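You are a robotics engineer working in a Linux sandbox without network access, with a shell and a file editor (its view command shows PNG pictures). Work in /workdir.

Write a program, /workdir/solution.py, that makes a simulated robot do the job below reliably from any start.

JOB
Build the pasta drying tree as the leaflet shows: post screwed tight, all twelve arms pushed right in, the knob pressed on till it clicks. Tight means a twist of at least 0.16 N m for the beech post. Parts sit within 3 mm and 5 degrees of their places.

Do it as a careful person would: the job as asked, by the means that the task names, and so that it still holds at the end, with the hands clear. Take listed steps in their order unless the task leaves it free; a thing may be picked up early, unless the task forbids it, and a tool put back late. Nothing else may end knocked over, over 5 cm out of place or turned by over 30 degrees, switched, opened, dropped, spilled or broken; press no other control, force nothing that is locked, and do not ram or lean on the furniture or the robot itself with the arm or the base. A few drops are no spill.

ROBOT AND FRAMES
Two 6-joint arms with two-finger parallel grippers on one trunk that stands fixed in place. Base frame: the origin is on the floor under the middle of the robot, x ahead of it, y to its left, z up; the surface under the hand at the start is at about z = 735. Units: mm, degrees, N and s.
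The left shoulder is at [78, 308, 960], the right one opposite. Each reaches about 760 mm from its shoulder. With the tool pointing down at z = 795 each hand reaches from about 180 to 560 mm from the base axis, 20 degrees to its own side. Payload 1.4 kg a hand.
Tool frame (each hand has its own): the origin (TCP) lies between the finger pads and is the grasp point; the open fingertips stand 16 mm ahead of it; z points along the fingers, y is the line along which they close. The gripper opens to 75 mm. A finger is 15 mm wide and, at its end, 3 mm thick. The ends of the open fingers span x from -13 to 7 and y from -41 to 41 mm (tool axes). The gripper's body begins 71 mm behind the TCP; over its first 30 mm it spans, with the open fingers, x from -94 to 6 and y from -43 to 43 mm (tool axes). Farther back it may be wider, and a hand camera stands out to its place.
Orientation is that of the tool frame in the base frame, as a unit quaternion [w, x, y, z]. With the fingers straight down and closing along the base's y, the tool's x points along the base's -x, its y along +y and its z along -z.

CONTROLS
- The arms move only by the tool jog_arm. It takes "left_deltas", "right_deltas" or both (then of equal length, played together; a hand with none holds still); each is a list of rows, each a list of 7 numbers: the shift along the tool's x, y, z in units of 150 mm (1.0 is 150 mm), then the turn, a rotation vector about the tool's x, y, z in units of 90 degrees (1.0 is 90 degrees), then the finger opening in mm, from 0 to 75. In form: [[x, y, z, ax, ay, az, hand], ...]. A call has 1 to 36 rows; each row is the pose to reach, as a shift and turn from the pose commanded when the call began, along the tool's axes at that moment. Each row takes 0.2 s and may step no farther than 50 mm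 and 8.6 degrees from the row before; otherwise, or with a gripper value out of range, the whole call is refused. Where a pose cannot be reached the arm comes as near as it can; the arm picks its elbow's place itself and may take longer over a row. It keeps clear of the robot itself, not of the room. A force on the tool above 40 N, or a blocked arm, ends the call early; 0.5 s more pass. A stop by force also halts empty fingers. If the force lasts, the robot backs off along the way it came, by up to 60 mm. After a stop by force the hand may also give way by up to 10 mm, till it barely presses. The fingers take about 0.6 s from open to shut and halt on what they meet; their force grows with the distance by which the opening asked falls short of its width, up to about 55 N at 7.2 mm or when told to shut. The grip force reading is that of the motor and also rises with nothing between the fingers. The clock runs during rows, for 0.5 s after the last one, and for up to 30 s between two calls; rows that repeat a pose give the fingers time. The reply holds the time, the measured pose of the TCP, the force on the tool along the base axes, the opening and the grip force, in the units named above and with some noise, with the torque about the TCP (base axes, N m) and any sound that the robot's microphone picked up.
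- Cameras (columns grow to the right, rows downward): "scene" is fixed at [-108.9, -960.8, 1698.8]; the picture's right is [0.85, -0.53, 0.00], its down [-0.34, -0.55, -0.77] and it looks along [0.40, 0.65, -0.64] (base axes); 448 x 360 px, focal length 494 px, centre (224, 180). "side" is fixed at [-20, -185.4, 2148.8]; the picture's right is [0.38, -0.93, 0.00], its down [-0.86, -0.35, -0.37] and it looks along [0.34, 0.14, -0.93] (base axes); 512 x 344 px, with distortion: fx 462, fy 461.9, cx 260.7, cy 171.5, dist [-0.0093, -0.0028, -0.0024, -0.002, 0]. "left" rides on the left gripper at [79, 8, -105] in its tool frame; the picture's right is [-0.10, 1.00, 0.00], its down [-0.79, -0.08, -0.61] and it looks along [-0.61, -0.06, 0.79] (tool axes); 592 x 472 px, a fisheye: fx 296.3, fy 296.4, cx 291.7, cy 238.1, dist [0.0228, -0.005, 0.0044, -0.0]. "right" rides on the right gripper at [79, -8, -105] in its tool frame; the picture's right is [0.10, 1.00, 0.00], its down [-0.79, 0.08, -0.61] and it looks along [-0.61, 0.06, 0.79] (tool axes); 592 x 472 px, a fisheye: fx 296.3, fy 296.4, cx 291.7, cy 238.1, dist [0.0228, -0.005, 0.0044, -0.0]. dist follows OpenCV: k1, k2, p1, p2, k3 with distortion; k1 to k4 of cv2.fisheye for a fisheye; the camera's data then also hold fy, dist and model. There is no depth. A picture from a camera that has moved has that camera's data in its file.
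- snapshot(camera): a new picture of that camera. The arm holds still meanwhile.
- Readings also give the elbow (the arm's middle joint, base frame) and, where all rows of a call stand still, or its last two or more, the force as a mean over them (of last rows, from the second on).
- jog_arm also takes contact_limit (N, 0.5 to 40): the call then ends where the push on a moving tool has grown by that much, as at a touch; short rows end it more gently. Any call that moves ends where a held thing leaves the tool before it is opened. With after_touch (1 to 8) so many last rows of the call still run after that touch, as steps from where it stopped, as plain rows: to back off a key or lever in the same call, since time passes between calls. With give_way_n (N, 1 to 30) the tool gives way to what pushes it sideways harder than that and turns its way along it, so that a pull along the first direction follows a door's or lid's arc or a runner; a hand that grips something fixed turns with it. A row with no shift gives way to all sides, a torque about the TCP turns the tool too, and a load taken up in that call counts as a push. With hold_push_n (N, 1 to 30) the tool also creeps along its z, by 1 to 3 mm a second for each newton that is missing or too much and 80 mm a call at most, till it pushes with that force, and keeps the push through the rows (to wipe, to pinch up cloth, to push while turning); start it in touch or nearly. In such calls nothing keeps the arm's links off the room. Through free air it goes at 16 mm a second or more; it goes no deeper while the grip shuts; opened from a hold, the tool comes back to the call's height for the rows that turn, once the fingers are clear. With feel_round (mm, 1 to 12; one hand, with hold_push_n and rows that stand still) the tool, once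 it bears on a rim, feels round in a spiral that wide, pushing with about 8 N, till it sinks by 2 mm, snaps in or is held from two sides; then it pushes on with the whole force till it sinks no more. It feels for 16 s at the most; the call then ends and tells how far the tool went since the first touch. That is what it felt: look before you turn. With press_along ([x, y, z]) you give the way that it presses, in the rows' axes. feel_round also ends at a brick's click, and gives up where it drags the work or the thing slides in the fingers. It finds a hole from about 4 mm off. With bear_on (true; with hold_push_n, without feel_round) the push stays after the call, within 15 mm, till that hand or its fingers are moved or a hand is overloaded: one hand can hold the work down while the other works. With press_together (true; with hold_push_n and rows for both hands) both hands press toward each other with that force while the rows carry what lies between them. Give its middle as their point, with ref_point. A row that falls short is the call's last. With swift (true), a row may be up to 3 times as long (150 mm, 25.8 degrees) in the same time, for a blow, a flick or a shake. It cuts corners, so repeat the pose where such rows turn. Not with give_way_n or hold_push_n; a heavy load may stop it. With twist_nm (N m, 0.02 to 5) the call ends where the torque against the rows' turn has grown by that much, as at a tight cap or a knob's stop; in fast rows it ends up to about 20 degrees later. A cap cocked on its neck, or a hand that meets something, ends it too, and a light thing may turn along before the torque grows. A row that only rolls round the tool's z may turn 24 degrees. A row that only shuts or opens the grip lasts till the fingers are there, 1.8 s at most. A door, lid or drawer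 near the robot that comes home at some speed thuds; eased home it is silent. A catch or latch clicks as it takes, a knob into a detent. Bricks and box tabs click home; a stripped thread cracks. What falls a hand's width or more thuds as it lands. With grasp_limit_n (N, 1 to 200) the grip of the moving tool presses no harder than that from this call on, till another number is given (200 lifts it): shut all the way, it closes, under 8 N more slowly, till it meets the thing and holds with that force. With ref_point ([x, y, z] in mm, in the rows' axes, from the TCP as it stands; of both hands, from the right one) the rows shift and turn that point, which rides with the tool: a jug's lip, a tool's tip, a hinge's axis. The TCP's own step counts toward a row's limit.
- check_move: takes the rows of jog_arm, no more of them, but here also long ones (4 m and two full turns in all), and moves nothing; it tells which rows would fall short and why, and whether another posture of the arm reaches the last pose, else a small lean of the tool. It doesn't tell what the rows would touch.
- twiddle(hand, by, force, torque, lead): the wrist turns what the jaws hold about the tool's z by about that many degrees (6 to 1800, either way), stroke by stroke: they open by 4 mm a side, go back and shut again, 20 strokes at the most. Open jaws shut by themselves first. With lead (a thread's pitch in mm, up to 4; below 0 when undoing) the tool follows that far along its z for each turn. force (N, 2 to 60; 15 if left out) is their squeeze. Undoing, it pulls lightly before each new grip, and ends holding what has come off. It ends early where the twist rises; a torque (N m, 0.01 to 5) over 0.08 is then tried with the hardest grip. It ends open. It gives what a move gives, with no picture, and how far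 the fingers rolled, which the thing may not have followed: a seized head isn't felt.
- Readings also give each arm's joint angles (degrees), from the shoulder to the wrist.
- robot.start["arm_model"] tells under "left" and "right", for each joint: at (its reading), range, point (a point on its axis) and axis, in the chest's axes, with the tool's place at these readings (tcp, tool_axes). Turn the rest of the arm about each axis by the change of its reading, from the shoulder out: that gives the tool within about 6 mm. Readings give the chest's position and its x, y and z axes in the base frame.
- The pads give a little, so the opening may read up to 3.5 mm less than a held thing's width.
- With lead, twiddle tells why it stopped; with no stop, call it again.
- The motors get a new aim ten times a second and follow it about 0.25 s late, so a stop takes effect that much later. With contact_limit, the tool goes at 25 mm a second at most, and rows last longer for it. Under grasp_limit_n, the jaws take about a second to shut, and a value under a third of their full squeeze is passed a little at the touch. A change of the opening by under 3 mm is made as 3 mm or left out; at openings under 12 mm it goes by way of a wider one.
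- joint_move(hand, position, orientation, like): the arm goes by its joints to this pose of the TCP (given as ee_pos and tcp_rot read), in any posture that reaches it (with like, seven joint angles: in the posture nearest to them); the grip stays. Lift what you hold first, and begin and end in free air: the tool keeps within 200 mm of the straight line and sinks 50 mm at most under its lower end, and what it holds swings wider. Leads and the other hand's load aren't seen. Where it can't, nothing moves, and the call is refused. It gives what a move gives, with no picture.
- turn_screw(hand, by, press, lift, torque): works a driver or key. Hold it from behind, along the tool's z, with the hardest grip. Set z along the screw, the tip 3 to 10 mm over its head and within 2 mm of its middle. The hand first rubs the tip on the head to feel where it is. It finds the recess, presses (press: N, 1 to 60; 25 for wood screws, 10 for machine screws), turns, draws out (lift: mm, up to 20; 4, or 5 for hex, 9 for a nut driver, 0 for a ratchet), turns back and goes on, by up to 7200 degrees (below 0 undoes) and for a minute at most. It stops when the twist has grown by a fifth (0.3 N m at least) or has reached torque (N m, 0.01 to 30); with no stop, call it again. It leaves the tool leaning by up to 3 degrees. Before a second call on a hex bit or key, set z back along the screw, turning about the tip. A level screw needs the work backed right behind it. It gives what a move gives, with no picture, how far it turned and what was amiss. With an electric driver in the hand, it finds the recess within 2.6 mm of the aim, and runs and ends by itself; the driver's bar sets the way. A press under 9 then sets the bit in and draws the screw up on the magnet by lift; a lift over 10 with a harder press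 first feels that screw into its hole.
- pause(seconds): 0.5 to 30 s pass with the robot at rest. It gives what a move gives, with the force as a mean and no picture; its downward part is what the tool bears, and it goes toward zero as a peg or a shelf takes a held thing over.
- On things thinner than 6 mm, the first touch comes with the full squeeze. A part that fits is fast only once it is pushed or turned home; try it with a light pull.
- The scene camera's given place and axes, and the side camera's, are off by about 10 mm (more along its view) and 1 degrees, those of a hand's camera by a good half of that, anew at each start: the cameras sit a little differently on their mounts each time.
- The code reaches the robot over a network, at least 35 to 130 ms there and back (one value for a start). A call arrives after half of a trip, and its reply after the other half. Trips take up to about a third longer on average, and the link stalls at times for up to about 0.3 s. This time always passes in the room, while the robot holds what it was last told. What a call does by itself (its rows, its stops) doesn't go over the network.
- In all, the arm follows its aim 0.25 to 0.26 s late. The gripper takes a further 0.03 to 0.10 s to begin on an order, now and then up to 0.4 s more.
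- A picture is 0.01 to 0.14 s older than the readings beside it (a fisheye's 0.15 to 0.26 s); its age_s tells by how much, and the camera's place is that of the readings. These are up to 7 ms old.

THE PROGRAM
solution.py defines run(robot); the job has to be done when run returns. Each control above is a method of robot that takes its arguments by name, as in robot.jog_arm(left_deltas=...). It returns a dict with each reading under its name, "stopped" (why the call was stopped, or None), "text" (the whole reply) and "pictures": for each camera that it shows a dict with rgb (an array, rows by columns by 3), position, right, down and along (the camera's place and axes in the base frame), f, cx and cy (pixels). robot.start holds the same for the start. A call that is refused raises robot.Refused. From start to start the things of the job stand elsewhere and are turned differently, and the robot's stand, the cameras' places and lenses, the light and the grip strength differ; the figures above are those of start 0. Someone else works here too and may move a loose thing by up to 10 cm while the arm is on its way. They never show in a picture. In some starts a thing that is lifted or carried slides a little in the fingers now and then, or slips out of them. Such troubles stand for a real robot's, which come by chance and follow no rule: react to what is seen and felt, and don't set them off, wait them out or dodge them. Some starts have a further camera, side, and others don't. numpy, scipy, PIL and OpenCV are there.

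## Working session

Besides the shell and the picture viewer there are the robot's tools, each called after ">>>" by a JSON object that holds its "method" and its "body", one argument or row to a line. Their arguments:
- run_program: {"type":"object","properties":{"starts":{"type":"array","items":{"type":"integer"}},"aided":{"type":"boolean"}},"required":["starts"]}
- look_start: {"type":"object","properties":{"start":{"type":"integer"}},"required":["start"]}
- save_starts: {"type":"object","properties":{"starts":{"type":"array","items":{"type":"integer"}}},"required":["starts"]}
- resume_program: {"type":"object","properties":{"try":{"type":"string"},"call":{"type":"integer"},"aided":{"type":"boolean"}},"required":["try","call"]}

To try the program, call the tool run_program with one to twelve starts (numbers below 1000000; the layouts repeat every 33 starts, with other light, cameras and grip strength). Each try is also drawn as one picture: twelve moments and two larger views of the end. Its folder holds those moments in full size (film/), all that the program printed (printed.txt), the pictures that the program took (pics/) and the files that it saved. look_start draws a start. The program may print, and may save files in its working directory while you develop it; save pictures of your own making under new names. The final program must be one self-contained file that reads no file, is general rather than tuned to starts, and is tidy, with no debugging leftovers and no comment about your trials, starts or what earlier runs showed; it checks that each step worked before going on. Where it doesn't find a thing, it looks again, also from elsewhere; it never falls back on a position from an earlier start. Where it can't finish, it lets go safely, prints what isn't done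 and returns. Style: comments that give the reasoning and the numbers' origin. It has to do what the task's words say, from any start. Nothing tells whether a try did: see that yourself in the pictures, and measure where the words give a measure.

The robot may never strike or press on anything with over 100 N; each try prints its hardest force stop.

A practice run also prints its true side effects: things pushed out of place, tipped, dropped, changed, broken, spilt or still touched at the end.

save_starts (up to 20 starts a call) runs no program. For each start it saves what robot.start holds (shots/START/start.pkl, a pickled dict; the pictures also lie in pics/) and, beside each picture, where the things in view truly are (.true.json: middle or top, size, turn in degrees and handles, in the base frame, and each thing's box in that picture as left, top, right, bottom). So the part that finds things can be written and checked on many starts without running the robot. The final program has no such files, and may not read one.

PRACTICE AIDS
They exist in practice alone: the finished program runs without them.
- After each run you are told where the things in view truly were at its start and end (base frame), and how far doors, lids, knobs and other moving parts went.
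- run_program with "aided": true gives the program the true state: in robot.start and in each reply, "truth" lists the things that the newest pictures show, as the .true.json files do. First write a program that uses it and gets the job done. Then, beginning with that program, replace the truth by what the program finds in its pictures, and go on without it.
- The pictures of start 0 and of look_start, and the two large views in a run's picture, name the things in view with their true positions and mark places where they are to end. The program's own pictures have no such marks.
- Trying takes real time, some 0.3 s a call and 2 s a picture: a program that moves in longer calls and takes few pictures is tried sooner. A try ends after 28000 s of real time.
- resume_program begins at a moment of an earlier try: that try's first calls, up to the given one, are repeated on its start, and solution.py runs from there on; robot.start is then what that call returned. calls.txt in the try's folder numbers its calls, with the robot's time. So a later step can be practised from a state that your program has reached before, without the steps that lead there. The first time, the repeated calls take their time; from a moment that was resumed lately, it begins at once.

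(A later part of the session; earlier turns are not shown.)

```bash
cd /workdir && sed -n 1,330p src/p2_vision.py
```

```text
# ---------------------------------------------------------------- shapes

Solid = namedtuple("Solid", "colour a b r")     # a cylinder from a to b, or a ball where a == b


def upright(colour, low, high, r):
    return Solid(colour, low * Z, high * Z, r)


def hole_frame(level, half):
    """In the post's frame: origin on the post's axis, z out of the hole, x up the post."""
    return along(heading(HOLE_TURN * level + 180 * half), HOLE_Z[level] * Z)


FOOT = [upright("marble", 0, FOOT_H, FOOT_R)]
POST = [upright("wood", 0, POST_H, POST_R), upright("wood", POST_H, POST_H + SPIGOT_H, SPIGOT_R)]
DOWEL = [upright("wood", 0, DOWEL_L, DOWEL_R)]
KNOB = [upright("red", 0, COLLAR_H, COLLAR_R), upright("red", BALL_Z, BALL_Z, BALL_R)]
RACK = [Solid("wood", np.array([-DOWEL_L / 2, y, 0]), np.array([DOWEL_L / 2, y, 0]), DOWEL_R)
        for y in RACK_PITCH * (np.arange(6) - 2.5)]
RACK_RAILS = [Solid(None, np.array([x, -112, -7]), np.array([x, 112, -7]), 7) for x in (-50, 50)]
STUD = [upright(None, FOOT_H, FOOT_H + STUD_H, 4)]
HOLES = [(level, half) for level in range(6) for half in (0, 1)]

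# Outline of the open +y finger in the tool frame, as the hand camera sees it: inner edge, outer edge.
FINGER_EDGES = (
    np.array([[4.0, 37.4, 16.2], [-5.3, 37.5, 16.4], [-10.6, 37.6, 10.8], [-18.5, 37.6, 1.7],
              [-36.5, 38.8, -18.6], [-55.3, 40.1, -39.4]]),
    np.array([[6.0, 40.6, 13.7], [6.0, 41.8, 6.6], [6.0, 43.2, -1.6], [6.3, 44.8, -11.1],
              [6.5, 47.2, -17.6], [6.8, 52.9, -32.0], [7.0, 58.0, -44.9]]))
FINGER_TIP = np.array([6.1, 38.8, 15.9])

# Points of an outline: where they are, the way the outline runs, the way off the thing, its colour.
Outline = namedtuple("Outline", "points tangents normals colours")
COLOURS = ("wood", "marble", "red", "dark")


def stretch(colour, points, tangents, normals, keep=slice(None)):
    full = [np.broadcast_to(v, points.shape)[keep] for v in (points, tangents, normals)]
    return Outline(*full, np.full(len(full[0]), COLOURS.index(colour)))


def solid_outline(solid, eye):
    """The outline of a solid seen from eye, with a point about every 4 pixels."""
    colour, a, b, r = solid
    step = to_segment(eye, a, b) / 75
    turn = np.linspace(0, 360, int(np.clip(2 * np.pi * r / step, 14, 90)), endpoint=False)
    length, sight = norm(b - a), eye - a
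    if length == 0:
        ring = heading(turn) @ along(sight)[:3, :3].T
        k = r / norm(sight)
        normals = k * unit(sight) + np.sqrt(1 - k * k) * ring
        return [stretch(colour, a + r * normals, np.cross(ring, sight), normals)]
    axis, found = (b - a) / length, []
    ring = heading(turn) @ along(axis)[:3, :3].T
    for end, outward in ((a, -axis), (b, axis)):
        sight = unit(eye - end - r * ring)
        face, side = sight @ outward, dot(sight, ring)
        on_outline = (face * side < 0) & (abs(side) > 0.25 * np.sqrt(1 - face ** 2))
        rim = end + r * ring - BEVEL * np.where((abs(side) > abs(face))[:, None], ring, outward)
        found.append(stretch(colour, rim, np.cross(axis, ring), ring + outward, on_outline))
    across = eye - a - axis * dot(eye - a, axis)
    k = r / norm(across)
    if k < 0.9:
        run = np.linspace(3, length - 3, int(np.clip(length / step, 2, 30)))[:, None] * axis
        for side in (1, -1):
            normal = k * unit(across) + side * np.sqrt(1 - k * k) * np.cross(axis, unit(across))
            found.append(stretch(colour, a + run + r * normal, axis, normal))
    return found


def hole_outline(hole, eye):
    """The mouth of a hole in the post's round side, where it faces the eye."""
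    up, side, out = hole_frame(*hole)[:3, :3].T
    c, s = heading(np.arange(0, 360, 22.5))[:, :2].T[..., None]
    facing = DOWEL_R * s * side + np.sqrt(POST_R ** 2 - (DOWEL_R * s) ** 2) * out
    points = HOLE_Z[hole[0]] * Z + DOWEL_R * c * up + facing
    return stretch("wood", points, c * side - s * up, -c * up - s * side,
                   dot(unit(facing), unit(eye - points)) > 0.4)


def finger_outline():
    found = []
    for mirror in ([1, 1, 1], [1, -1, 1]):
        for edge, way in zip(FINGER_EDGES, (-Y, Y)):
            run = np.diff(edge * mirror, axis=0)
            found += [stretch("dark", edge[:-1] * mirror + t * run, run, way * mirror)
                      for t in (0.17, 0.5, 0.83)]
        found.append(stretch("dark", np.tile(FINGER_TIP * mirror, (3, 1)), Y, X + Z))
    return found


def hidden(eye, points, solids, grow):
    """Which points lie behind or inside one of the solids, grown by so many mm."""
    if not solids:
        return np.zeros(len(points), bool)
    a, b, r = (np.array([s[i] for s in solids]) for i in (1, 2, 3))
    axis, length, start, ray = unit(b - a), norm(b - a), eye - a, points - eye
    start_along, ray_along = dot(start, axis), ray @ axis.T + 1e-9
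    A = dot(ray, ray)[:, None] - ray_along ** 2 + 1e-9
    B = ray @ start.T - ray_along * start_along
    root = B * B - A * (dot(start, start) - start_along ** 2 - (r + grow) ** 2)
    half = np.sqrt(np.maximum(root, 0))
    ends = np.where(length > 0, grow, 1.0)
    t0, t1 = (-ends - start_along) / ray_along, (length + ends - start_along) / ray_along
    enter = np.maximum(np.maximum((-B - half) / A, np.minimum(t0, t1)), 0)
    leave = np.minimum(np.minimum((-B + half) / A, np.maximum(t0, t1)), 1)
    return (leave > enter).any(1)


class Thing:
    """A rigid part. Its pose is in the base frame, or in the tool frame of the arm that holds it."""

    def __init__(self, name, solids, slot=None, frame_=()):
        self.name, self.solids, self.slot = name, list(solids), slot
        self.frame = list(frame_)               # solids to keep clear of, which pictures are not fitted to
        self.pose, self.holder, self.holes = None, None, []
        self.freedom = np.ones(6)               # how it moves when it is disturbed

    def world(self):
        return self.holder.tool() @ self.pose if self.holder else self.pose

    def solids_at(self, pose, frames=False):
        return [Solid(s.colour, carry(pose, s.a), carry(pose, s.b), s.r)
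                for s in self.solids + self.frame * frames]

    def outline(self, pose, eye, others=()):
        """The visible outline in the base frame; without solids the thing is the open fingers."""
        local = carry(inv(pose), eye)
        found = [part for s in self.solids for part in solid_outline(s, local)]
        found += [hole_outline(hole, local) for hole in self.holes]
        points, tangents, normals, colours = map(np.concatenate, zip(*(found or finger_outline())))
        keep = ~hidden(local, points, self.solids, -BEVEL)
        points = carry(pose, points)
        keep &= ~hidden(eye, points, others, 0.5)
        R = pose[:3, :3].T
        return Outline(points[keep], unit(tangents[keep]) @ R, unit(normals[keep]) @ R, colours[keep])


# ---------------------------------------------------------------- pictures

def sample(image, uv):
    uv = np.asarray(uv, np.float32)
    if uv.size == 0:
        return np.zeros(uv.shape[:-1] + image.shape[2:], np.float32)
    values = cv2.remap(image, uv.reshape(len(uv), -1, 2), None, cv2.INTER_LINEAR)
    return values.reshape(uv.shape[:-1] + image.shape[2:])


class View:
    """One picture of a hand camera, with maps of how much each pixel looks like each material."""

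    def __init__(self, arm, picture):
        self.arm, self.rgb = arm, np.asarray(picture["rgb"], np.float32)
        self.focal = np.array([picture["f"], picture["fy"]])
        self.centre, self.dist = np.array([picture["cx"], picture["cy"]]), picture["dist"]
        axes = np.column_stack([picture[k] for k in ("right", "down", "along")])
        self.q = arm.heed(frame(axes, picture["position"]) @ inv(arm.mount))
        self.classify()

    def classify(self):
        """Colours are taken relative to the table's green, which cancels cast and exposure."""
        r, g, b = cv2.split(np.log(cv2.GaussianBlur(self.rgb, (0, 0), 0.6) + 4))
        red, blue = r - g, b - g
        if self.arm.green is None:
            table = ((red + blue < -0.28) & (red < -0.04) & (blue < 0)) & (g > 3.5)
            self.arm.green = np.median([red[table], blue[table], g[table]], axis=1)
        red, blue = red - self.arm.green[0], blue - self.arm.green[1]
        self.table = (ramp(abs(red + 0.02), 0.15, 0.11) * ramp(abs(blue), 0.13, 0.09)).astype(np.float32)
        sure = (abs(red) < 0.05) & (abs(blue) < 0.04)
        light = g - (np.median(g[sure]) if sure.mean() > 0.03 else self.arm.green[2])
        # Against the green, (red, blue) is (0.23, 0.13) for anything grey, (0.45, -0.15) for beech,
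        # beyond (0.55, -0.2) and darker for the racks, and (1.3, 0) for the knob.
        grey = ramp(red - blue, 0.36, 0.26) * ramp(red + blue, 0.14, 0.24)
        wood = (ramp(red - blue, 0.3, 0.42) * ramp(red, 0.16, 0.26) * ramp(red, 0.85, 0.72)
                * ramp(light - 2.5 * (red - 0.5), -0.35, -0.1))
        self.maps = np.dstack([wood, grey * ramp(light, -0.7, -0.4), ramp(red + 0.5 * blue, 0.62, 0.8),
                               ramp(light, -0.1, -0.5)]).astype(np.float32)
        self.soft = cv2.GaussianBlur(self.maps, (0, 0), 2)
        self.light = light.astype(np.float32)
        # Left out: the black grippers, and the picture's border and dark corners.
        rows, columns = np.indices(g.shape)
        blind = (grey > 0.3) & (light < -0.3) | (light < -1.6)
        blind = cv2.morphologyEx(blind.astype(np.uint8), cv2.MORPH_OPEN, np.ones((5, 5)))
        blind |= np.hypot(columns - self.centre[0], rows - self.centre[1]) > 1.08 * self.focal[0]
        self.clear = 1 - cv2.dilate(blind, np.ones((5, 5)), borderValue=1).astype(np.float32)

    def camera(self):
        return self.arm.camera(self.q)

    def project(self, camera, points):
        """Pixels of points in the base frame, by OpenCV's fisheye model."""
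        local = (points - place(camera)) @ camera[:3, :3]
        off = norm(local[..., :2]) + 1e-9
        t = np.minimum(np.arctan2(off, local[..., 2]), 1.5)
        bent = t * np.polyval(list(self.dist[::-1]) + [1], t * t)
        return self.centre + self.focal * local[..., :2] * (bent / off)[..., None]

    def trace(self, camera, outline):
        """An outline's pixels, and its normals in the picture."""
        uv = self.project(camera, outline.points)
        run = unit(self.project(camera, outline.points + 0.1 * outline.tangents) - uv)
        normals = run[:, ::-1] * [1, -1]
        off = self.project(camera, outline.points + 0.1 * outline.normals) - uv
        return uv, normals * np.sign(dot(off, normals))[:, None]

    def share(self, maps, uv, colours):
        """How much each pixel is of its point's colour; uv has one row for each point."""
        return sample(maps, uv)[np.arange(len(uv)), ..., colours]

    def edges(self, uv, normals, colours, reach):
        """How far along each normal the colour ends, to a fraction of a pixel, and whether it does."""
        steps = np.arange(-reach - 3, reach + 3.1, 0.5)
        line = uv[:, None] + steps[:, None] * normals[:, None]
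        profile = cv2.GaussianBlur(sample(self.rgb, line), (7, 1), 1.2)
        slope = norm(profile[:, 2:] - profile[:, :-2])
        inside, light = self.share(self.maps, line, colours), sample(self.light, line)
        before, peak, after = slope[:, 3:-5], slope[:, 4:-4], slope[:, 5:-3]
        # Beech also ends at a step to something darker, the fingers at one to something lighter.
        drop = (light[:, :-10] - light[:, 10:]) * np.array([1, 0, 0, -1])[colours][:, None]
        ends = (inside[:, :-10] > 0.4) & ((inside[:, 10:] < 0.4) | (drop > 0.35))
        score = peak * (ends & (peak >= before) & (peak >= after) & (peak > 5))
        best = (score * np.exp(-0.5 * (steps[5:-5] / reach) ** 2)).argmax(1)
        a, b, c, found = (v[np.arange(len(uv)), best] for v in (before, peak, after, score))
        return steps[5:-5][best] + 0.25 * (a - c) / np.minimum(a - 2 * b + c, -1e-6), found > 0

    def likeness(self, thing, pose):
        """Summed over the outline: the thing's colour just inside, less that just outside."""
        camera = self.camera()
        outline = thing.outline(pose, place(camera))
        uv, normals = self.trace(camera, outline)
        inner, outer = (self.share(self.soft, uv + k * normals, outline.colours) for k in (-2.5, 2.5))
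        return (sample(self.clear, uv) * (inner - outer - 0.2)).sum()


# ---------------------------------------------------------------- estimation

# An arm's errors. Means and spreads are those found by fitting this model to pictures of the racks.
OFFSET, WANDER, SAG, BASE, MOUNT, BIAS = (slice(a, b) for a, b in
                                          ((0, 6), (6, 12), (12, 17), (17, 23), (23, 29), (29, 30)))
ERRORS = 30
WANDER_SPREAD = np.array([0.1, 0.08, 0.1, 0.15, 0.2, 0.2])
WANDER_RANGE = 40.0                             # joint travel over which the wander is forgotten
ERROR_MEAN = np.r_[0, 0.3, 0.1, np.zeros(9), 0.03, 0.03, 0.5, 0.9, -0.6, 0, 0, 0, 0, -1, np.zeros(8)]
ERROR_SPREAD = np.r_[0.7, 0.7, 0.6, 2.6, 1.8, 3.0,          # joint offsets
                     WANDER_SPREAD,                         # what changes from posture to posture
                     0.03, 0.04, 0.2, 0.3, 0.5,             # sag of joints 2 to 6 per N m
                     20, 20, 20, 0.15, 0.3, 0.1,            # the shoulder's shift and tilt
                     3.5, 3.5, 7.0, 0.35, 0.35, 0.35,       # the camera's on its mount
                     0.3]                                   # pixels by which blur moves an edge
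TRUE_AT = np.array([430.0, 300, 820])           # pointing down here, a hand's place reads true to 1 mm
GEAR_PLAY = np.array([0.09, 0.02, 0.0, 0.01, 0.03, 0.04])
PICTURE_SPREAD = np.array([0.15, 0.15, 0.15, 0.05, 0.05, 0.05, 0.12])   # anew with each picture
SURPRISE = 30.0                                 # squared deviations beyond which a fit is doubted
EDGE_SPREAD, EDGE_COUNT = 0.35, 40              # pixels; neighbours err alike, so few count in full


def lever(axes, points, centre):
    """Twists at centre (one a column) for a degree about each axis through its point."""
    return np.vstack([np.cross(axes, centre - points).T * RAD, axes.T])


def mover(pose, centre):
    """Twists at centre for shifts along, and turns about, the axes of a pose."""
    axes = pose[:3, :3]
    return np.hstack([np.vstack([axes, np.zeros((3, 3))]), lever(axes.T, place(pose), centre)])


class Arm:
    """One arm: what it reads, what it was told, and where it truly is."""

    def __init__(self, name, slot):
        self.name, self.slot, self.side = name, slot, 1 if name == "left" else -1
        # The camera's nominal place on the tool, from the task text.
        mirror = np.array([1, self.side, 1])
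        self.mount = along([-0.609, -0.0596, 0.791] * mirror, [79.1, 7.8, -104.5] * mirror,
                           [-0.0973, 0.9953, 0] * mirror * self.side)
        self.error, self.green, self.seen_at = ERROR_MEAN.copy(), None, np.zeros(6)
        self.read = self.q = self.told = self.force = None
        self.width = self.grip = 75.0
        self.load = 0.0

    def heed(self, pose):
        """Takes a reading of the tool's pose. The links trail the motors by the gears' play."""
        self.read = joints_for(self.side, pose)
        self.q = np.clip(self.read if self.q is None else self.q, self.read - GEAR_PLAY, self.read + GEAR_PLAY)
        return self.q

    def memory(self, q):
        return np.exp(-norm(q - self.seen_at) / WANDER_RANGE)

    def bend(self, q):
        """True joint angles less the read ones."""
        sag = np.r_[0, self.error[SAG]] * weight_torques(*chain(self.side, q), self.load)
        return self.error[OFFSET] + self.memory(q) * self.error[WANDER] + sag

    def base(self):
        shift, tilt = self.error[BASE].reshape(2, 3)
        return shifted(swung(frame(), SHOULDER * [1, self.side, 1], tilt), shift)

    def tool(self, q=None):
        q = self.q if q is None else q
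        return self.base() @ chain(self.side, q + self.bend(q))[0]

    def camera(self, q=None):
        return self.tool(q) @ self.mount @ nudged(frame(), self.error[MOUNT])

    def reading_for(self, T):
        """The joint readings at which the tool truly is at T."""
        q = joints_for(self.side, inv(self.base()) @ T)
        return q - self.bend(q - self.bend(q))

    def rough_reading_for(self, T):
        """The same for many poses at once, without the sag."""
        return joints_for(self.side, inv(self.base()) @ T) - self.error[OFFSET]

    def influence(self, q, centre):
        """The tool's twist at centre for a unit of each error."""
        tool, points, axes = chain(self.side, q + self.bend(q))
        joints = lever(axes @ self.base()[:3, :3].T, carry(self.base(), points), centre)
        S = np.zeros((6, ERRORS))
        S[:, OFFSET] = S[:, WANDER] = joints
        S[:, SAG] = (joints * weight_torques(tool, points, axes, self.load))[:, 1:]
        S[:, BASE] = mover(frame(p=SHOULDER * [1, self.side, 1]), centre)
        return S


class Tracker:
```

```bash
cd /workdir && sed -n 330,630p src/p2_vision.py
```

```text
class Tracker:
    """The Kalman filter over the arms' errors and the things' poses."""

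    def __init__(self):
        self.arms = [Arm("left", 0), Arm("right", ERRORS)]
        self.things = []
        self.P = np.diag(np.tile(ERROR_SPREAD, 2) ** 2)
        self.random = np.random.default_rng(0)
        for arm in self.arms:
            at = TRUE_AT * [1, arm.side, 1]
            q, S = joints_for(arm.side, frame(TOOL_DOWN, at)), np.zeros((3, 2 * ERRORS))
            S[:, arm.slot:arm.slot + ERRORS] = arm.influence(q, at)[:3]
            S[:, arm.slot:arm.slot + ERRORS][:, WANDER] = 0
            gain = self.P @ S.T @ np.linalg.inv(S @ self.P @ S.T + np.eye(3))
            self.P -= gain @ S @ self.P
            self.correct(gain @ (at - place(arm.tool(q))))

    def add(self, name, solids, frame_=()):
        thing = Thing(name, solids, len(self.P), frame_)
        self.things.append(thing)
        self.P = np.pad(self.P, (0, 6))
        return thing

    def put(self, thing, pose, spread, holder=None):
        """Gives a thing a new pose; spread is that of its shifts and turns in the base frame."""
        rows = slice(thing.slot, thing.slot + 6)
        self.P[rows] = self.P[:, rows] = 0
        thing.pose, thing.holder = (inv(holder.tool()) @ pose if holder else pose), holder
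        thing.freedom = np.asarray(spread) / max(spread)
        self.loosen(thing, spread)

    def loosen(self, thing, spread, axes=np.eye(3)):
        """Allows for the thing having moved by about so much, along and about these axes."""
        if thing.holder:
            axes = thing.holder.tool()[:3, :3].T @ axes
        M = np.kron(np.eye(2), axes) * spread
        self.P[thing.slot:thing.slot + 6, thing.slot:thing.slot + 6] += M @ M.T

    def tie(self, thing, view):
        """A thing found in one picture shares that picture's errors in place and azimuth."""
        rows = slice(thing.slot, thing.slot + 6)
        S = self.influence(view, thing, place(thing.pose))[:6] * np.array([[1, 1, 0, 0, 0, 1]]).T
        S[:, rows] = 0
        F = np.eye(len(self.P))
        F[rows] -= S
        self.P = F @ self.P @ F.T

    def solids(self, without=(), frames=False):
        return [s for t in self.things if t.pose is not None and t not in without
                for s in t.solids_at(t.world(), frames)]

    def drift(self, arm, q):
        """What a picture told about the wander fades as the joints move on."""
        kept = 0.97 * arm.memory(q)
        rows = arm.slot + np.arange(ERRORS)[WANDER]
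        arm.error[WANDER] *= kept
        self.P[rows] *= kept
        self.P[:, rows] *= kept
        self.P[rows, rows] += (1 - kept ** 2) * WANDER_SPREAD ** 2
        arm.seen_at = q

    def influence(self, view, thing, centre):
        """How the states move a thing against the camera (six rows) and its edges (the seventh)."""
        arm, S = view.arm, np.zeros((7, len(self.P)))
        own = S[:, arm.slot:arm.slot + ERRORS]
        own[:6] -= arm.influence(view.q, centre)
        own[:6, MOUNT] -= mover(view.camera(), centre)
        own[6, BIAS] = thing.slot is not None
        axes = np.eye(3)
        if thing.holder:
            q = view.q if thing.holder is arm else thing.holder.q
            S[:6, thing.holder.slot:thing.holder.slot + ERRORS] += thing.holder.influence(q, centre)
            axes = thing.holder.tool(q)[:3, :3]
        if thing.slot is not None:
            S[:6, thing.slot:thing.slot + 6] = np.kron(np.eye(2), axes)
        return S

    @staticmethod
    def pixel_moves(view, camera, points, centre):
        """How each point's pixel moves with a twist at centre: points x 2 x 6."""
        uv = view.project(camera, points)
        by_shift = np.stack([view.project(camera, points + 0.1 * e) - uv for e in (X, Y, Z)], -1) / 0.1
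        return np.concatenate([by_shift, np.cross((points - centre)[:, None], by_shift) * RAD], -1)

    def search(self, view, camera, outline, centre, C):
        """Among twists drawn from the covariance C, the one that lays the outline best on its colour."""
        uv, normals = view.trace(camera, outline)
        J = self.pixel_moves(view, camera, outline.points, centre)
        root, best = np.linalg.cholesky(C), np.zeros(6)
        pixels = np.sqrt(np.median(((J @ root) ** 2).sum((1, 2))))
        scale = 1.4
        while scale * pixels > 1.5:
            draws = best + scale * self.random.normal(size=(500, 6)) * (np.arange(500) > 0)[:, None]
            moved = uv[:, None] + np.swapaxes(J @ root @ draws.T, 1, 2)
            inner, outer = (view.share(view.soft, moved + k * normals[:, None], outline.colours)
                            for k in (-3, 3))
            best = draws[((inner - outer).mean(0) - 0.004 * dot(draws, draws)).argmax()]
            scale *= 0.45
        return root @ best

    def see(self, view, thing, least=0.5, doubt=True):
        """Fits a thing's outline to a picture and learns from it if at least that share fits.

        Returns the share that fits, or None where too little of the thing is in view.
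        """
        arm, camera = view.arm, view.camera()
        pose = arm.tool(view.q) @ thing.pose if thing.holder is arm else thing.world()
        centre, eye = place(pose), place(camera)
        others = self.solids(without=[thing]) if thing.solids else []
        S = self.influence(view, thing, centre)
        C = S @ self.P @ S.T + np.diag(PICTURE_SPREAD ** 2 + np.r_[[norm(centre - eye) / 1000] * 3, 0, 0, 0, 0] ** 2)
        bias = arm.error[BIAS][0] if thing.solids else 0
        change = np.zeros(7)
        for reach in (None, 4, 3, 2, 2):
            outline = thing.outline(nudged(pose, change), eye, others)
            uv, normals = view.trace(camera, outline)
            shown = sample(view.clear, uv - (2 if thing.solids else -5) * normals) > 0.9
            if thing.solids:
                shown &= sample(view.clear, uv + normals) > 0.9
            if shown.sum() < 14:
                return None
            outline, uv, normals = Outline(*(v[shown] for v in outline)), uv[shown], normals[shown]
            if reach is None:
                change[:6] = self.search(view, camera, outline, centre, C[:6, :6])
                continue
            offsets, found = view.edges(uv, normals, outline.colours, reach)
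            moves = self.pixel_moves(view, camera, outline.points, centre + change[:3])
            J = np.c_[np.einsum("ni,nij->nj", normals, moves), np.ones(len(uv))]
            wanted = offsets - bias + J[:, :6] @ change[:6]
            for tolerance in (reach / 2, reach / 4, reach / 4):
                weights = found / (1 + ((wanted - J @ change) / tolerance) ** 2)
                weights *= min(1, EDGE_COUNT / (found.sum() + 1)) / EDGE_SPREAD ** 2
                H = J.T @ (J * weights[:, None])
                damp = np.linalg.inv(np.eye(7) + H @ C)
                pull = damp @ J.T @ (weights * wanted)
                change = C @ pull
        fits = found & (abs(wanted - J @ change) < 1)
        blended = (view.share(view.maps, uv + 2.5 * normals, outline.colours) > 0.4) & ~found
        blended &= view.share(view.maps, uv - 2.5 * normals, outline.colours) > 0.4
        share = fits.sum() / max(14, len(uv) - 0.7 * blended.sum())
        dbg_see(view, thing, uv, fits, share, change, pull @ change, wanted - J @ change)  #D
        if pull @ change > SURPRISE:
            # Rather than bend the arms' model to it, suppose that the thing has moved.
            if not (doubt and thing.solids and share > 0.6):
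                return 0.0
            self.loosen(thing, thing.freedom * (1 + norm(change[:3]) + norm(change[3:6])))
            return self.see(view, thing, least, doubt=False)
        if share >= least and fits.sum() >= 10:
            K = self.P @ S.T
            self.P -= K @ damp @ H @ K.T
            self.P = (self.P + self.P.T) / 2
            self.correct(K @ pull)
        return share

    def correct(self, change):
        for arm in self.arms:
            arm.error += change[arm.slot:arm.slot + ERRORS]
        for thing in self.things:
            if thing.pose is not None:
                thing.pose = nudged(thing.pose, change[thing.slot:thing.slot + 6])

    def see_fingers(self, view):
        """The open fingers show how the camera sits on its mount."""
        fingers = Thing("fingers", [])
        fingers.pose, fingers.holder = frame(), view.arm
        return self.see(view, fingers)


# ---------------------------------------------------------------- finding things

CELL = 3.0                                      # the maps from above cover what the arms can reach
GRID = np.stack(np.meshgrid(np.arange(120, 780, CELL), np.arange(-690, 690, CELL), [0.0],
                            indexing="ij"), -1)[:, :, 0]


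def from_above(views, height):
    """Maps of the colours, and of bare table, on the level plane at this height; and what was seen."""
    total, weight = 0, 1e-3
    for view in views:
        camera = view.camera()
        uv = view.project(camera, GRID + height * Z)
        slant = unit(place(camera) - GRID - height * Z)[..., 2]
        w = sample(view.clear, uv) * np.maximum(slant, 0) ** 2
        total = total + w[..., None] * np.dstack([sample(view.maps, uv), sample(view.table, uv)])
        weight = weight + w
    maps = (total / weight[..., None]).astype(np.float32)
    return dict(zip(COLOURS + ("table",), np.moveaxis(maps, -1, 0)), seen=np.float32(weight > 0.05))


def patch(radius):
    """Offsets of the cells of a square patch."""
    steps = CELL * np.arange(-round(radius / CELL), round(radius / CELL) + 1)
    return np.stack(np.meshgrid(steps, steps, [0.0], indexing="ij"), -1)[:, :, 0]


def mean_over(image, mask):
    return cv2.filter2D(np.float32(image), -1, np.float32(mask / mask.sum()),
                        borderType=cv2.BORDER_CONSTANT)


def ring(inner, outer):
    return (norm(patch(outer)) >= inner) & (norm(patch(outer)) <= outer)


def peak(score):
    at = np.unravel_index(score.argmax(), score.shape)
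    return score[at], GRID[at]


def find_bars(image, length, radius, offsets=(0,)):
    """Best match of parallel bars with nothing beside them: its score, middle and azimuth."""
    cells, best = patch(np.hypot(length / 2, max(offsets)) + 2 * radius + 8), (-1,)
    for angle in np.arange(-90, 90, 4):
        lengthwise, across, _ = np.moveaxis(cells @ spin(2, angle), -1, 0)
        off = abs(across[..., None] - np.array(offsets)).min(-1)
        bars = (abs(lengthwise) < length / 2) & (off < radius)
        beside = (abs(lengthwise) < length / 2 + 14) & (off < radius + 14) & ~bars
        kernel = np.float32(bars / bars.sum() - beside / beside.sum())
        score, at = peak(cv2.filter2D(image, -1, kernel, borderType=cv2.BORDER_CONSTANT))
        best = max(best, (score, at, angle), key=lambda found: found[0])
    return best


def covered(solids, margin):
    """The cells under these solids."""
    return np.any([np.zeros(GRID.shape[:2], bool)] + [
        to_segment(GRID, s.a * [1, 1, 0], s.b * [1, 1, 0]) < s.r + margin for s in solids], 0)


def guess_rack(views, side):
    """The rack on one side, from the single picture that shows it best; and that picture."""
    found = []
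    for view in views:
        wood = from_above([view], TABLE + RACK_H)["wood"] * (side * GRID[..., 1] > -30)
        found.append(find_bars(wood, DOWEL_L, DOWEL_R, [s.a[1] for s in RACK]) + (view,))
    score, at, angle, view = max(found, key=lambda f: f[0])
    dbg("rack", side, [round(f[0], 2) for f in found], at, angle)  #D
    return (frame(spin(2, angle), at + (TABLE + RACK_H) * Z) if score > 0.3 else None), view


def guess_foot(views):
    """A white disc with little white round it, which tells it from the leaflet and the floor."""
    maps = from_above(views, TABLE + FOOT_H)
    around = ring(FOOT_R + 12, FOOT_R + 30)
    score, at = peak(mean_over(maps["marble"], ring(0, FOOT_R)) - mean_over(maps["marble"], around)
                     + 0.3 * mean_over(maps["table"], around))
    dbg("foot", score, at)  #D
    return [frame(p=at + TABLE * Z)] if score > 0.55 else []


def guess_knob(views):
    """Red on bare table (the leaflet has red on white); it stands or lies any way round."""
    maps = from_above(views, TABLE + BALL_R)
    score, at = peak(mean_over(maps["red"], ring(0, BALL_R))
                     * ramp(mean_over(maps["table"], ring(28, 46)), 0.1, 0.4))
    dbg("knob", score, at)  #D
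    if score < 0.3:
        return []
    cells = maps["red"] * (norm(GRID - at) < 35)
    at = (GRID * cells[..., None]).sum((0, 1)) / cells.sum() + TABLE * Z
    sink = (BALL_R - COLLAR_R) / BALL_Z
    ways = [unit(heading(a) + sink * Z) for a in range(0, 360, 20)]
    return ([frame(p=at + step) for step in 2 * patch(3).reshape(-1, 3)]
            + [along(way, at + COLLAR_R * Z - 22 * way * [1, 1, 0]) for way in ways])


def guess_post(views, known):
    """A thick bar of beech that lies (at times propped up at one end), or stands on its holder."""
    guesses, free = [], ~covered(known, 4)
    score, at, angle = find_bars(from_above(views, TABLE + POST_R + 4)["wood"] * free, POST_H, POST_R)
    dbg("post lying", score, at, angle)  #D
    if score > 0.3:
        for rise in (0, -0.045, 0.045, -0.09, 0.09):
            way = unit(heading(angle) + rise * Z)
            guesses.append(along(way, at + (TABLE + POST_R + abs(rise) * POST_H / 2) * Z - way * POST_H / 2))
    slices = [from_above(views, TABLE + h) for h in (40, 100, 160, 220)]
    score, at = peak(np.mean([mean_over(s["wood"], ring(0, POST_R - 4)) for s in slices], 0) * free)
    dbg("post standing", score, at)  #D
    if score > 0.4:
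        guesses.append(frame(p=at + (TABLE + 12) * Z))
    return guesses


def turned_to_holes(views, pose, holes, may_flip):
    """The post's pose turned about its axis, or end for end, to put the holes on the dark spots."""
    flip = frame(spin(0, 180), POST_H * Z)
    poses = np.array([pose @ end @ frame(spin(2, angle), slide * Z) for end in (frame(), flip)[:1 + may_flip]
                      for slide in (0, -4, 4) for angle in range(0, 360, 4)])
    ways = np.array([hole_frame(*hole)[:3, 2] for hole in holes])
    mouths = POST_R * ways + HOLE_Z[[level for level, _ in holes]][:, None] * Z
    score = 0
    for view in views:
        camera = view.camera()
        below, middle, above = (view.project(camera, carry(poses, mouths + dz * Z)) for dz in (-11, 0, 11))
        facing = dot(ways @ np.swapaxes(poses[:, :3, :3], 1, 2), unit(place(camera) - carry(poses, mouths)))
        darker = np.minimum(sample(view.light, below), sample(view.light, above)) - sample(view.light, middle)
        wood = np.minimum(sample(view.maps, below), sample(view.maps, above))[..., 0]
        score = score + (ramp(facing, 0.3, 0.6) * wood * (np.clip(darker, 0, 0.6) - 0.1)).sum(1)
    dbg("holes", score.max(), score.reshape(-1, 270).max(1))  #D
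    return poses[score.argmax()], score.max()
```

```bash
cd /workdir && cat src/p3_motion.py
```

```text
# ---------------------------------------------------------------- moving

# The hand as balls (x, y, z, radius) in the tool frame: a finger from its inner face, then the rest.
FINGER_BALLS = np.array([[2, 2, 13, 4], [-7, 2, 13, 4], [0, 3, 1, 5], [-15, 3, 0, 5], [0, 5, -15, 6],
                         [-15, 5, -15, 6], [-30, 5, -17, 6], [-4, 9, -35, 10], [-25, 9, -35, 10],
                         [-46, 8, -36, 9], [-8, 13, -56, 14], [-37, 13, -56, 14], [-64, 11, -58, 12]])
BODY_BALLS = np.array([[x, y, -92, 22] for x in (-15, -44, -73) for y in (-23, 23)]
                      + [[-88, y, -77, 8] for y in (-35, 0, 35)]
                      + [[-44, 0, -128, 44], [-44, 0, -166, 48], [79, 0, -105, 20], [52, 0, -118, 14],
                         [22, 0, -130, 16]])
CLUTTER_H = 13.0                                # the post's holder, the only low thing not tracked
LEAFLET_H = 290.0
TRAVEL, STEADY, GENTLE = 70.0, 20.0, 6.0        # mm a row of 0.2 s; a degree counts as 5 mm


def pointing(azimuth_, pitch, roll=0.0):
    """Tool axes for fingers that point down, raised by pitch towards this azimuth."""
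    return spin(2, azimuth_) @ spin(1, -np.asarray(pitch)) @ TOOL_DOWN @ spin(2, roll)


def backed(T, by):
    return T @ frame(p=-by * Z)


def combinations(*values):
    return [v.ravel() for v in np.meshgrid(*values, indexing="ij")]


def cell_of(points):
    index = np.rint((points[..., :2] - GRID[0, 0, :2]) / CELL).astype(int)
    return tuple(np.moveaxis(np.clip(index, 0, np.array(GRID.shape[:2]) - 1), -1, 0))


def distance_to(cells):
    return CELL * cv2.distanceTransform(np.uint8(~cells), cv2.DIST_L2, 5)


def paced(path, pace):
    """Rows along a dense joint path, each of at most pace, easing in and out."""
    tools = chain(1, path)[0]
    steps = np.maximum(norm(np.diff(place(tools), axis=0)), 5 * np.maximum(
        norm(rotvec(tools[1:, :3, :3] @ np.swapaxes(tools[:-1, :3, :3], 1, 2))),
        1.2 * abs(np.diff(path, axis=0)).max(1)))
    run = np.r_[0, np.cumsum(steps + 1e-6)]
    count = int(np.ceil(run[-1] / pace + (1.4 if pace > GENTLE else 0)))
    sizes = np.minimum(np.minimum(np.arange(1, count + 1) * 0.55, np.arange(count, 0, -1) * 0.45), 1)
    at = run[-1] * (np.cumsum(sizes) / sizes.sum() if pace > GENTLE else np.arange(1, count + 1) / count)
    return np.column_stack([np.interp(at, run, joint) for joint in path.T])


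def through(stations, count=16):
    return np.vstack([np.linspace(a, b, count) for a, b in zip(stations, stations[1:])])


class Rig(Tracker):
    """The robot's two arms among the things: moves in true space, and pictures."""

    def __init__(self, robot):
        super().__init__()
        self.robot = robot
        self.clutter = self.leaflet = np.full(GRID.shape[:2], 1e3)     # distances seen from above
        self.note(robot.start)
        for arm in self.arms:
            arm.told = arm.read

    def other(self, arm):
        return self.arms[arm is self.arms[0]]

    def held(self, arm):
        return [t for t in self.things if t.holder is arm]

    def note(self, reply):
        for arm in self.arms:
            if arm.name + "_ee_pos" in reply:
                w, x, y, z = reply[arm.name + "_tcp_rot"]
                arm.heed(frame(Rotation.from_quat([x, y, z, w]).as_matrix(), reply[arm.name + "_ee_pos"]))
                arm.width = reply[arm.name + "_gripper_width"]
                arm.force = np.array(reply[arm.name + "_force"])
        return reply

    # ---- room

    def balls(self, arm, q, width=None, load=True):
        """Centres and radii of balls that cover the hand, the forearm and what the hand holds."""
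        finger = FINGER_BALLS + [0, (arm.grip if width is None else width) / 2, 0, 0]
        hand = [finger, finger * [1, -1, 1, 1], BODY_BALLS]
        for thing in self.held(arm) if load else []:
            for _, a, b, r in thing.solids_at(thing.pose):
                run = np.linspace(a, b, 2 + int(norm(b - a) / 15))
                inset = np.clip(np.minimum(norm(run - a), norm(run - b)), 0.7 * r, r) if norm(b - a) else r
                hand.append(np.c_[run, inset * np.ones(len(run))])
        hand = np.vstack(hand)
        tool, points, _ = chain(arm.side, np.atleast_2d(q) + arm.bend(np.atleast_2d(q).mean(0)))
        links = [points[:, 3] + t * (points[:, k] - points[:, 3]) for k, t in ((4, 0.5), (2, 0), (2, 0.25), (2, 0.5))]
        centres = np.concatenate([carry(tool, hand[:, :3]), np.stack(links, 1)], 1)
        return carry(arm.base(), centres), np.r_[hand[:, 3], 48, 48, 40, 40]

    def clearance(self, arm, q, without=(), width=None, load=True, partner=True):
        """For each joint pose, the least distance to the table, the things and the other arm."""
        centres, radii = self.balls(arm, q, width, load)
        height, cells = centres[..., 2] - TABLE, cell_of(centres)
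        room = np.minimum.reduce([height, np.maximum(self.clutter[cells], height - CLUTTER_H),
                                  np.maximum(self.leaflet[cells], height - LEAFLET_H)])
        for _, a, b, r in self.solids(list(without) + self.held(arm), frames=True):
            length = norm(b - a)
            if length:
                run = (centres - a) @ unit(b - a)
                outside = np.stack([np.sqrt(np.maximum(norm(centres - a) ** 2 - run ** 2, 0)) - r,
                                    abs(run - length / 2) - length / 2])
                room = np.minimum(room, norm(np.moveaxis(np.maximum(outside, 0), 0, -1))
                                  + np.minimum(outside.max(0), 0))
            else:
                room = np.minimum(room, norm(centres - a) - r)
        if partner:
            theirs, sizes = self.balls(self.other(arm), self.other(arm).told, load=False)
            for centre, r in zip(theirs[0, ::2], sizes[::2]):
                room = np.minimum(room, norm(centres - centre) - r - 12)
        return (room - radii).min(1)

    def route(self, arm, goal, start=None, without=()):
        """A clear joint path: straight if it can be, else by the nearest of many random stations."""
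        start = arm.told if start is None else start
        ends = self.clearance(arm, np.array([start, goal]), without)
        spread = np.array([18, 16, 18, 25, 20, 25])
        tries = [[start, goal]]
        for size in np.linspace(0.3, 2, 120):
            count = 1 + (len(tries) % 2)
            lean = size * (spread * self.random.normal(size=(count, 6)) - [4, 12, 8, 0, 0, 0])
            stations = np.linspace(start, goal, count + 2)[1:-1] + lean
            tries.append([start, *np.clip(stations, LOWEST + [4, 4, 22, 4, 10, 4], HIGHEST - 10), goal])
        best = (-np.inf, None)
        for stations in tries:
            path = through(stations, 40 // (len(stations) - 1))
            # 20 mm is asked on the way, for cut corners and lag; near the ends only what they have.
            t = np.linspace(0, 1, len(path))
            wanted = np.minimum(20, np.minimum(ends[0] - 2 + 60 * t, ends[1] - 2 + 60 * (1 - t)))
            spare = (self.clearance(arm, path, without) - wanted).min()
            if spare >= 0:
                return path
            best = max(best, (spare, path), key=lambda found: found[0])
        dbg("route short by", best[0], ends)  #D
        if best[0] < -12:
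            raise GiveUp(f"no clear way for the {arm.name} arm")
        return best[1]

    def line(self, arm, goal, start=None, relative=False):
        """The joint path of a straight move of the true tool.

        With relative, the way from the measured pose is added to the told one, so that whatever
        friction and load hold the arm back by stays allowed for.
        """
        first = arm.q if relative else arm.told if start is None else start
        begin = arm.tool(first)
        twist = gap(begin, goal)
        count = 2 + int(max(norm(twist[:3]) / 25, norm(twist[3:]) / 10))
        path = np.array([arm.reading_for(nudged(begin, t * twist)) for t in np.linspace(0, 1, count)])
        return path + (arm.told - arm.q if relative else 0)

    # ---- calls

    def play(self, moves, **options):
        """Runs rows of joint readings with their openings, {arm: [(q, grip), ...]}; False if cut short."""
        moves = {arm: rows for arm, rows in moves.items() if rows}
        length, done = max(map(len, moves.values()), default=0), 0
        moves = {arm: rows + rows[-1:] * (length - len(rows)) for arm, rows in moves.items()}
        while done < length:
            deltas, count, swift = {}, min(36, length - done), False
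            for arm, rows in moves.items():
                tools = chain(arm.side, [arm.told] + [q for q, _ in rows[done:done + count]])[0]
                local = inv(tools[0]) @ tools[1:]
                turns, steps = rotvec(local[:, :3, :3]), inv(tools[:-1]) @ tools[1:]
                count = min(count, 1 + np.argmax(np.r_[norm(turns)[:-1] > 150, True]))
                swift |= norm(place(steps)).max() > 49 or norm(rotvec(steps[:, :3, :3])).max() > 8.4
                deltas[arm] = np.c_[place(local) / 150, turns / 90, [g for _, g in rows[done:done + len(local)]]]
            reply = self.note(self.robot.jog_arm(
                **{arm.name + "_deltas": rows[:count].tolist() for arm, rows in deltas.items()},
                **options, **({"swift": True} if swift else {})))
            done += count
            short = [key for key in reply if "out of reach" in key or "as far as" in key]
            for arm, rows in moves.items():
                arm.told, arm.grip = rows[done - 1]
                if reply["stopped"] or short or "hold_push_n" in options:
                    arm.told = arm.read
            dbg_play(self, moves, reply, count, options)  #D
            self.reply = reply
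            if reply["stopped"] or short:
                return False
        return True

    @staticmethod
    def rows(arm, path, pace, grip=None):
        return [(q, arm.grip if grip is None else grip) for q in paced(path, pace)]

    def still(self, arm, count=1, grip=None):
        return [(arm.told, arm.grip if grip is None else grip)] * count

    def travel(self, goals, grip=None, without=()):
        """Takes arms to joint readings by clear ways, and lets them come to rest."""
        for _ in range(3):
            moves = {arm: self.rows(arm, self.route(arm, q, without=without), TRAVEL, grip)
                     for arm, q in goals.items()}
            if self.play({arm: rows + rows[-1:] for arm, rows in moves.items()}):
                return
        raise GiveUp("an arm was stopped on its way")

    def glide(self, goals, pace=STEADY, relative=False, grip=None, **options):
        """Straight moves to true tool poses."""
        moves = {arm: self.rows(arm, self.line(arm, T, relative=relative), pace, grip)
                 for arm, T in goals.items()}
        return self.play({arm: rows + rows[-1:] for arm, rows in moves.items()}, **options)

    def settle(self, goals, within=0.7):
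        """Small moves till the measured poses are the wanted ones, whatever friction holds back."""
        for _ in range(3):
            off = {arm: gap(arm.tool(), T) for arm, T in goals.items()}
            late = {arm: T for arm, T in goals.items() if norm(off[arm] * [1, 1, 1, 1.5, 1.5, 1.5]) > within}
            if not late or not self.glide(late, GENTLE, relative=True):
                break

    def squeeze(self, openings, **options):
        """Opens or shuts the fingers; such a row lasts till they are there."""
        self.play({arm: self.still(arm, 2, grip) for arm, grip in openings.items()}, **options)

    def picture(self, arm):
        view = View(arm, self.robot.snapshot(camera=arm.name)["pictures"][arm.name])
        self.drift(arm, view.q)
        return view

    def look(self, arm, *things):
        """A picture, and how well each of these things fits it."""
        view = self.picture(arm)
        return view, [self.see(view, thing) for thing in things]

    def viewpoint(self, arm, target, back, pitches, across=None):
        """Joint readings that point the hand at a target from a free side, best across a given way."""
        turn, pitch, roll = combinations(np.arange(-180, 180, 15), pitches, (0, -45, 45, -90, 90))
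        tools = backed(frame(pointing(turn, pitch, roll), target), back)
        q = arm.rough_reading_for(tools)
        cost = norm(q - arm.told) / 8 + abs(roll) / 15 + 2 * np.maximum(0, 15 - leeway(q))
        if across is not None:
            cost += 25 * abs(heading(turn) @ unit(across * [1, 1, 0]))
        order = [i for i in np.argsort(cost)[:80] if leeway(q[i]) > 5]
        if not order:
            return None
        room = self.clearance(arm, q[order])
        best = np.argmin(cost[order] + np.where(room > 12, np.maximum(0, 35 - room), np.inf))
        return arm.reading_for(tools[order[best]]) if room[best] > 12 else None
```

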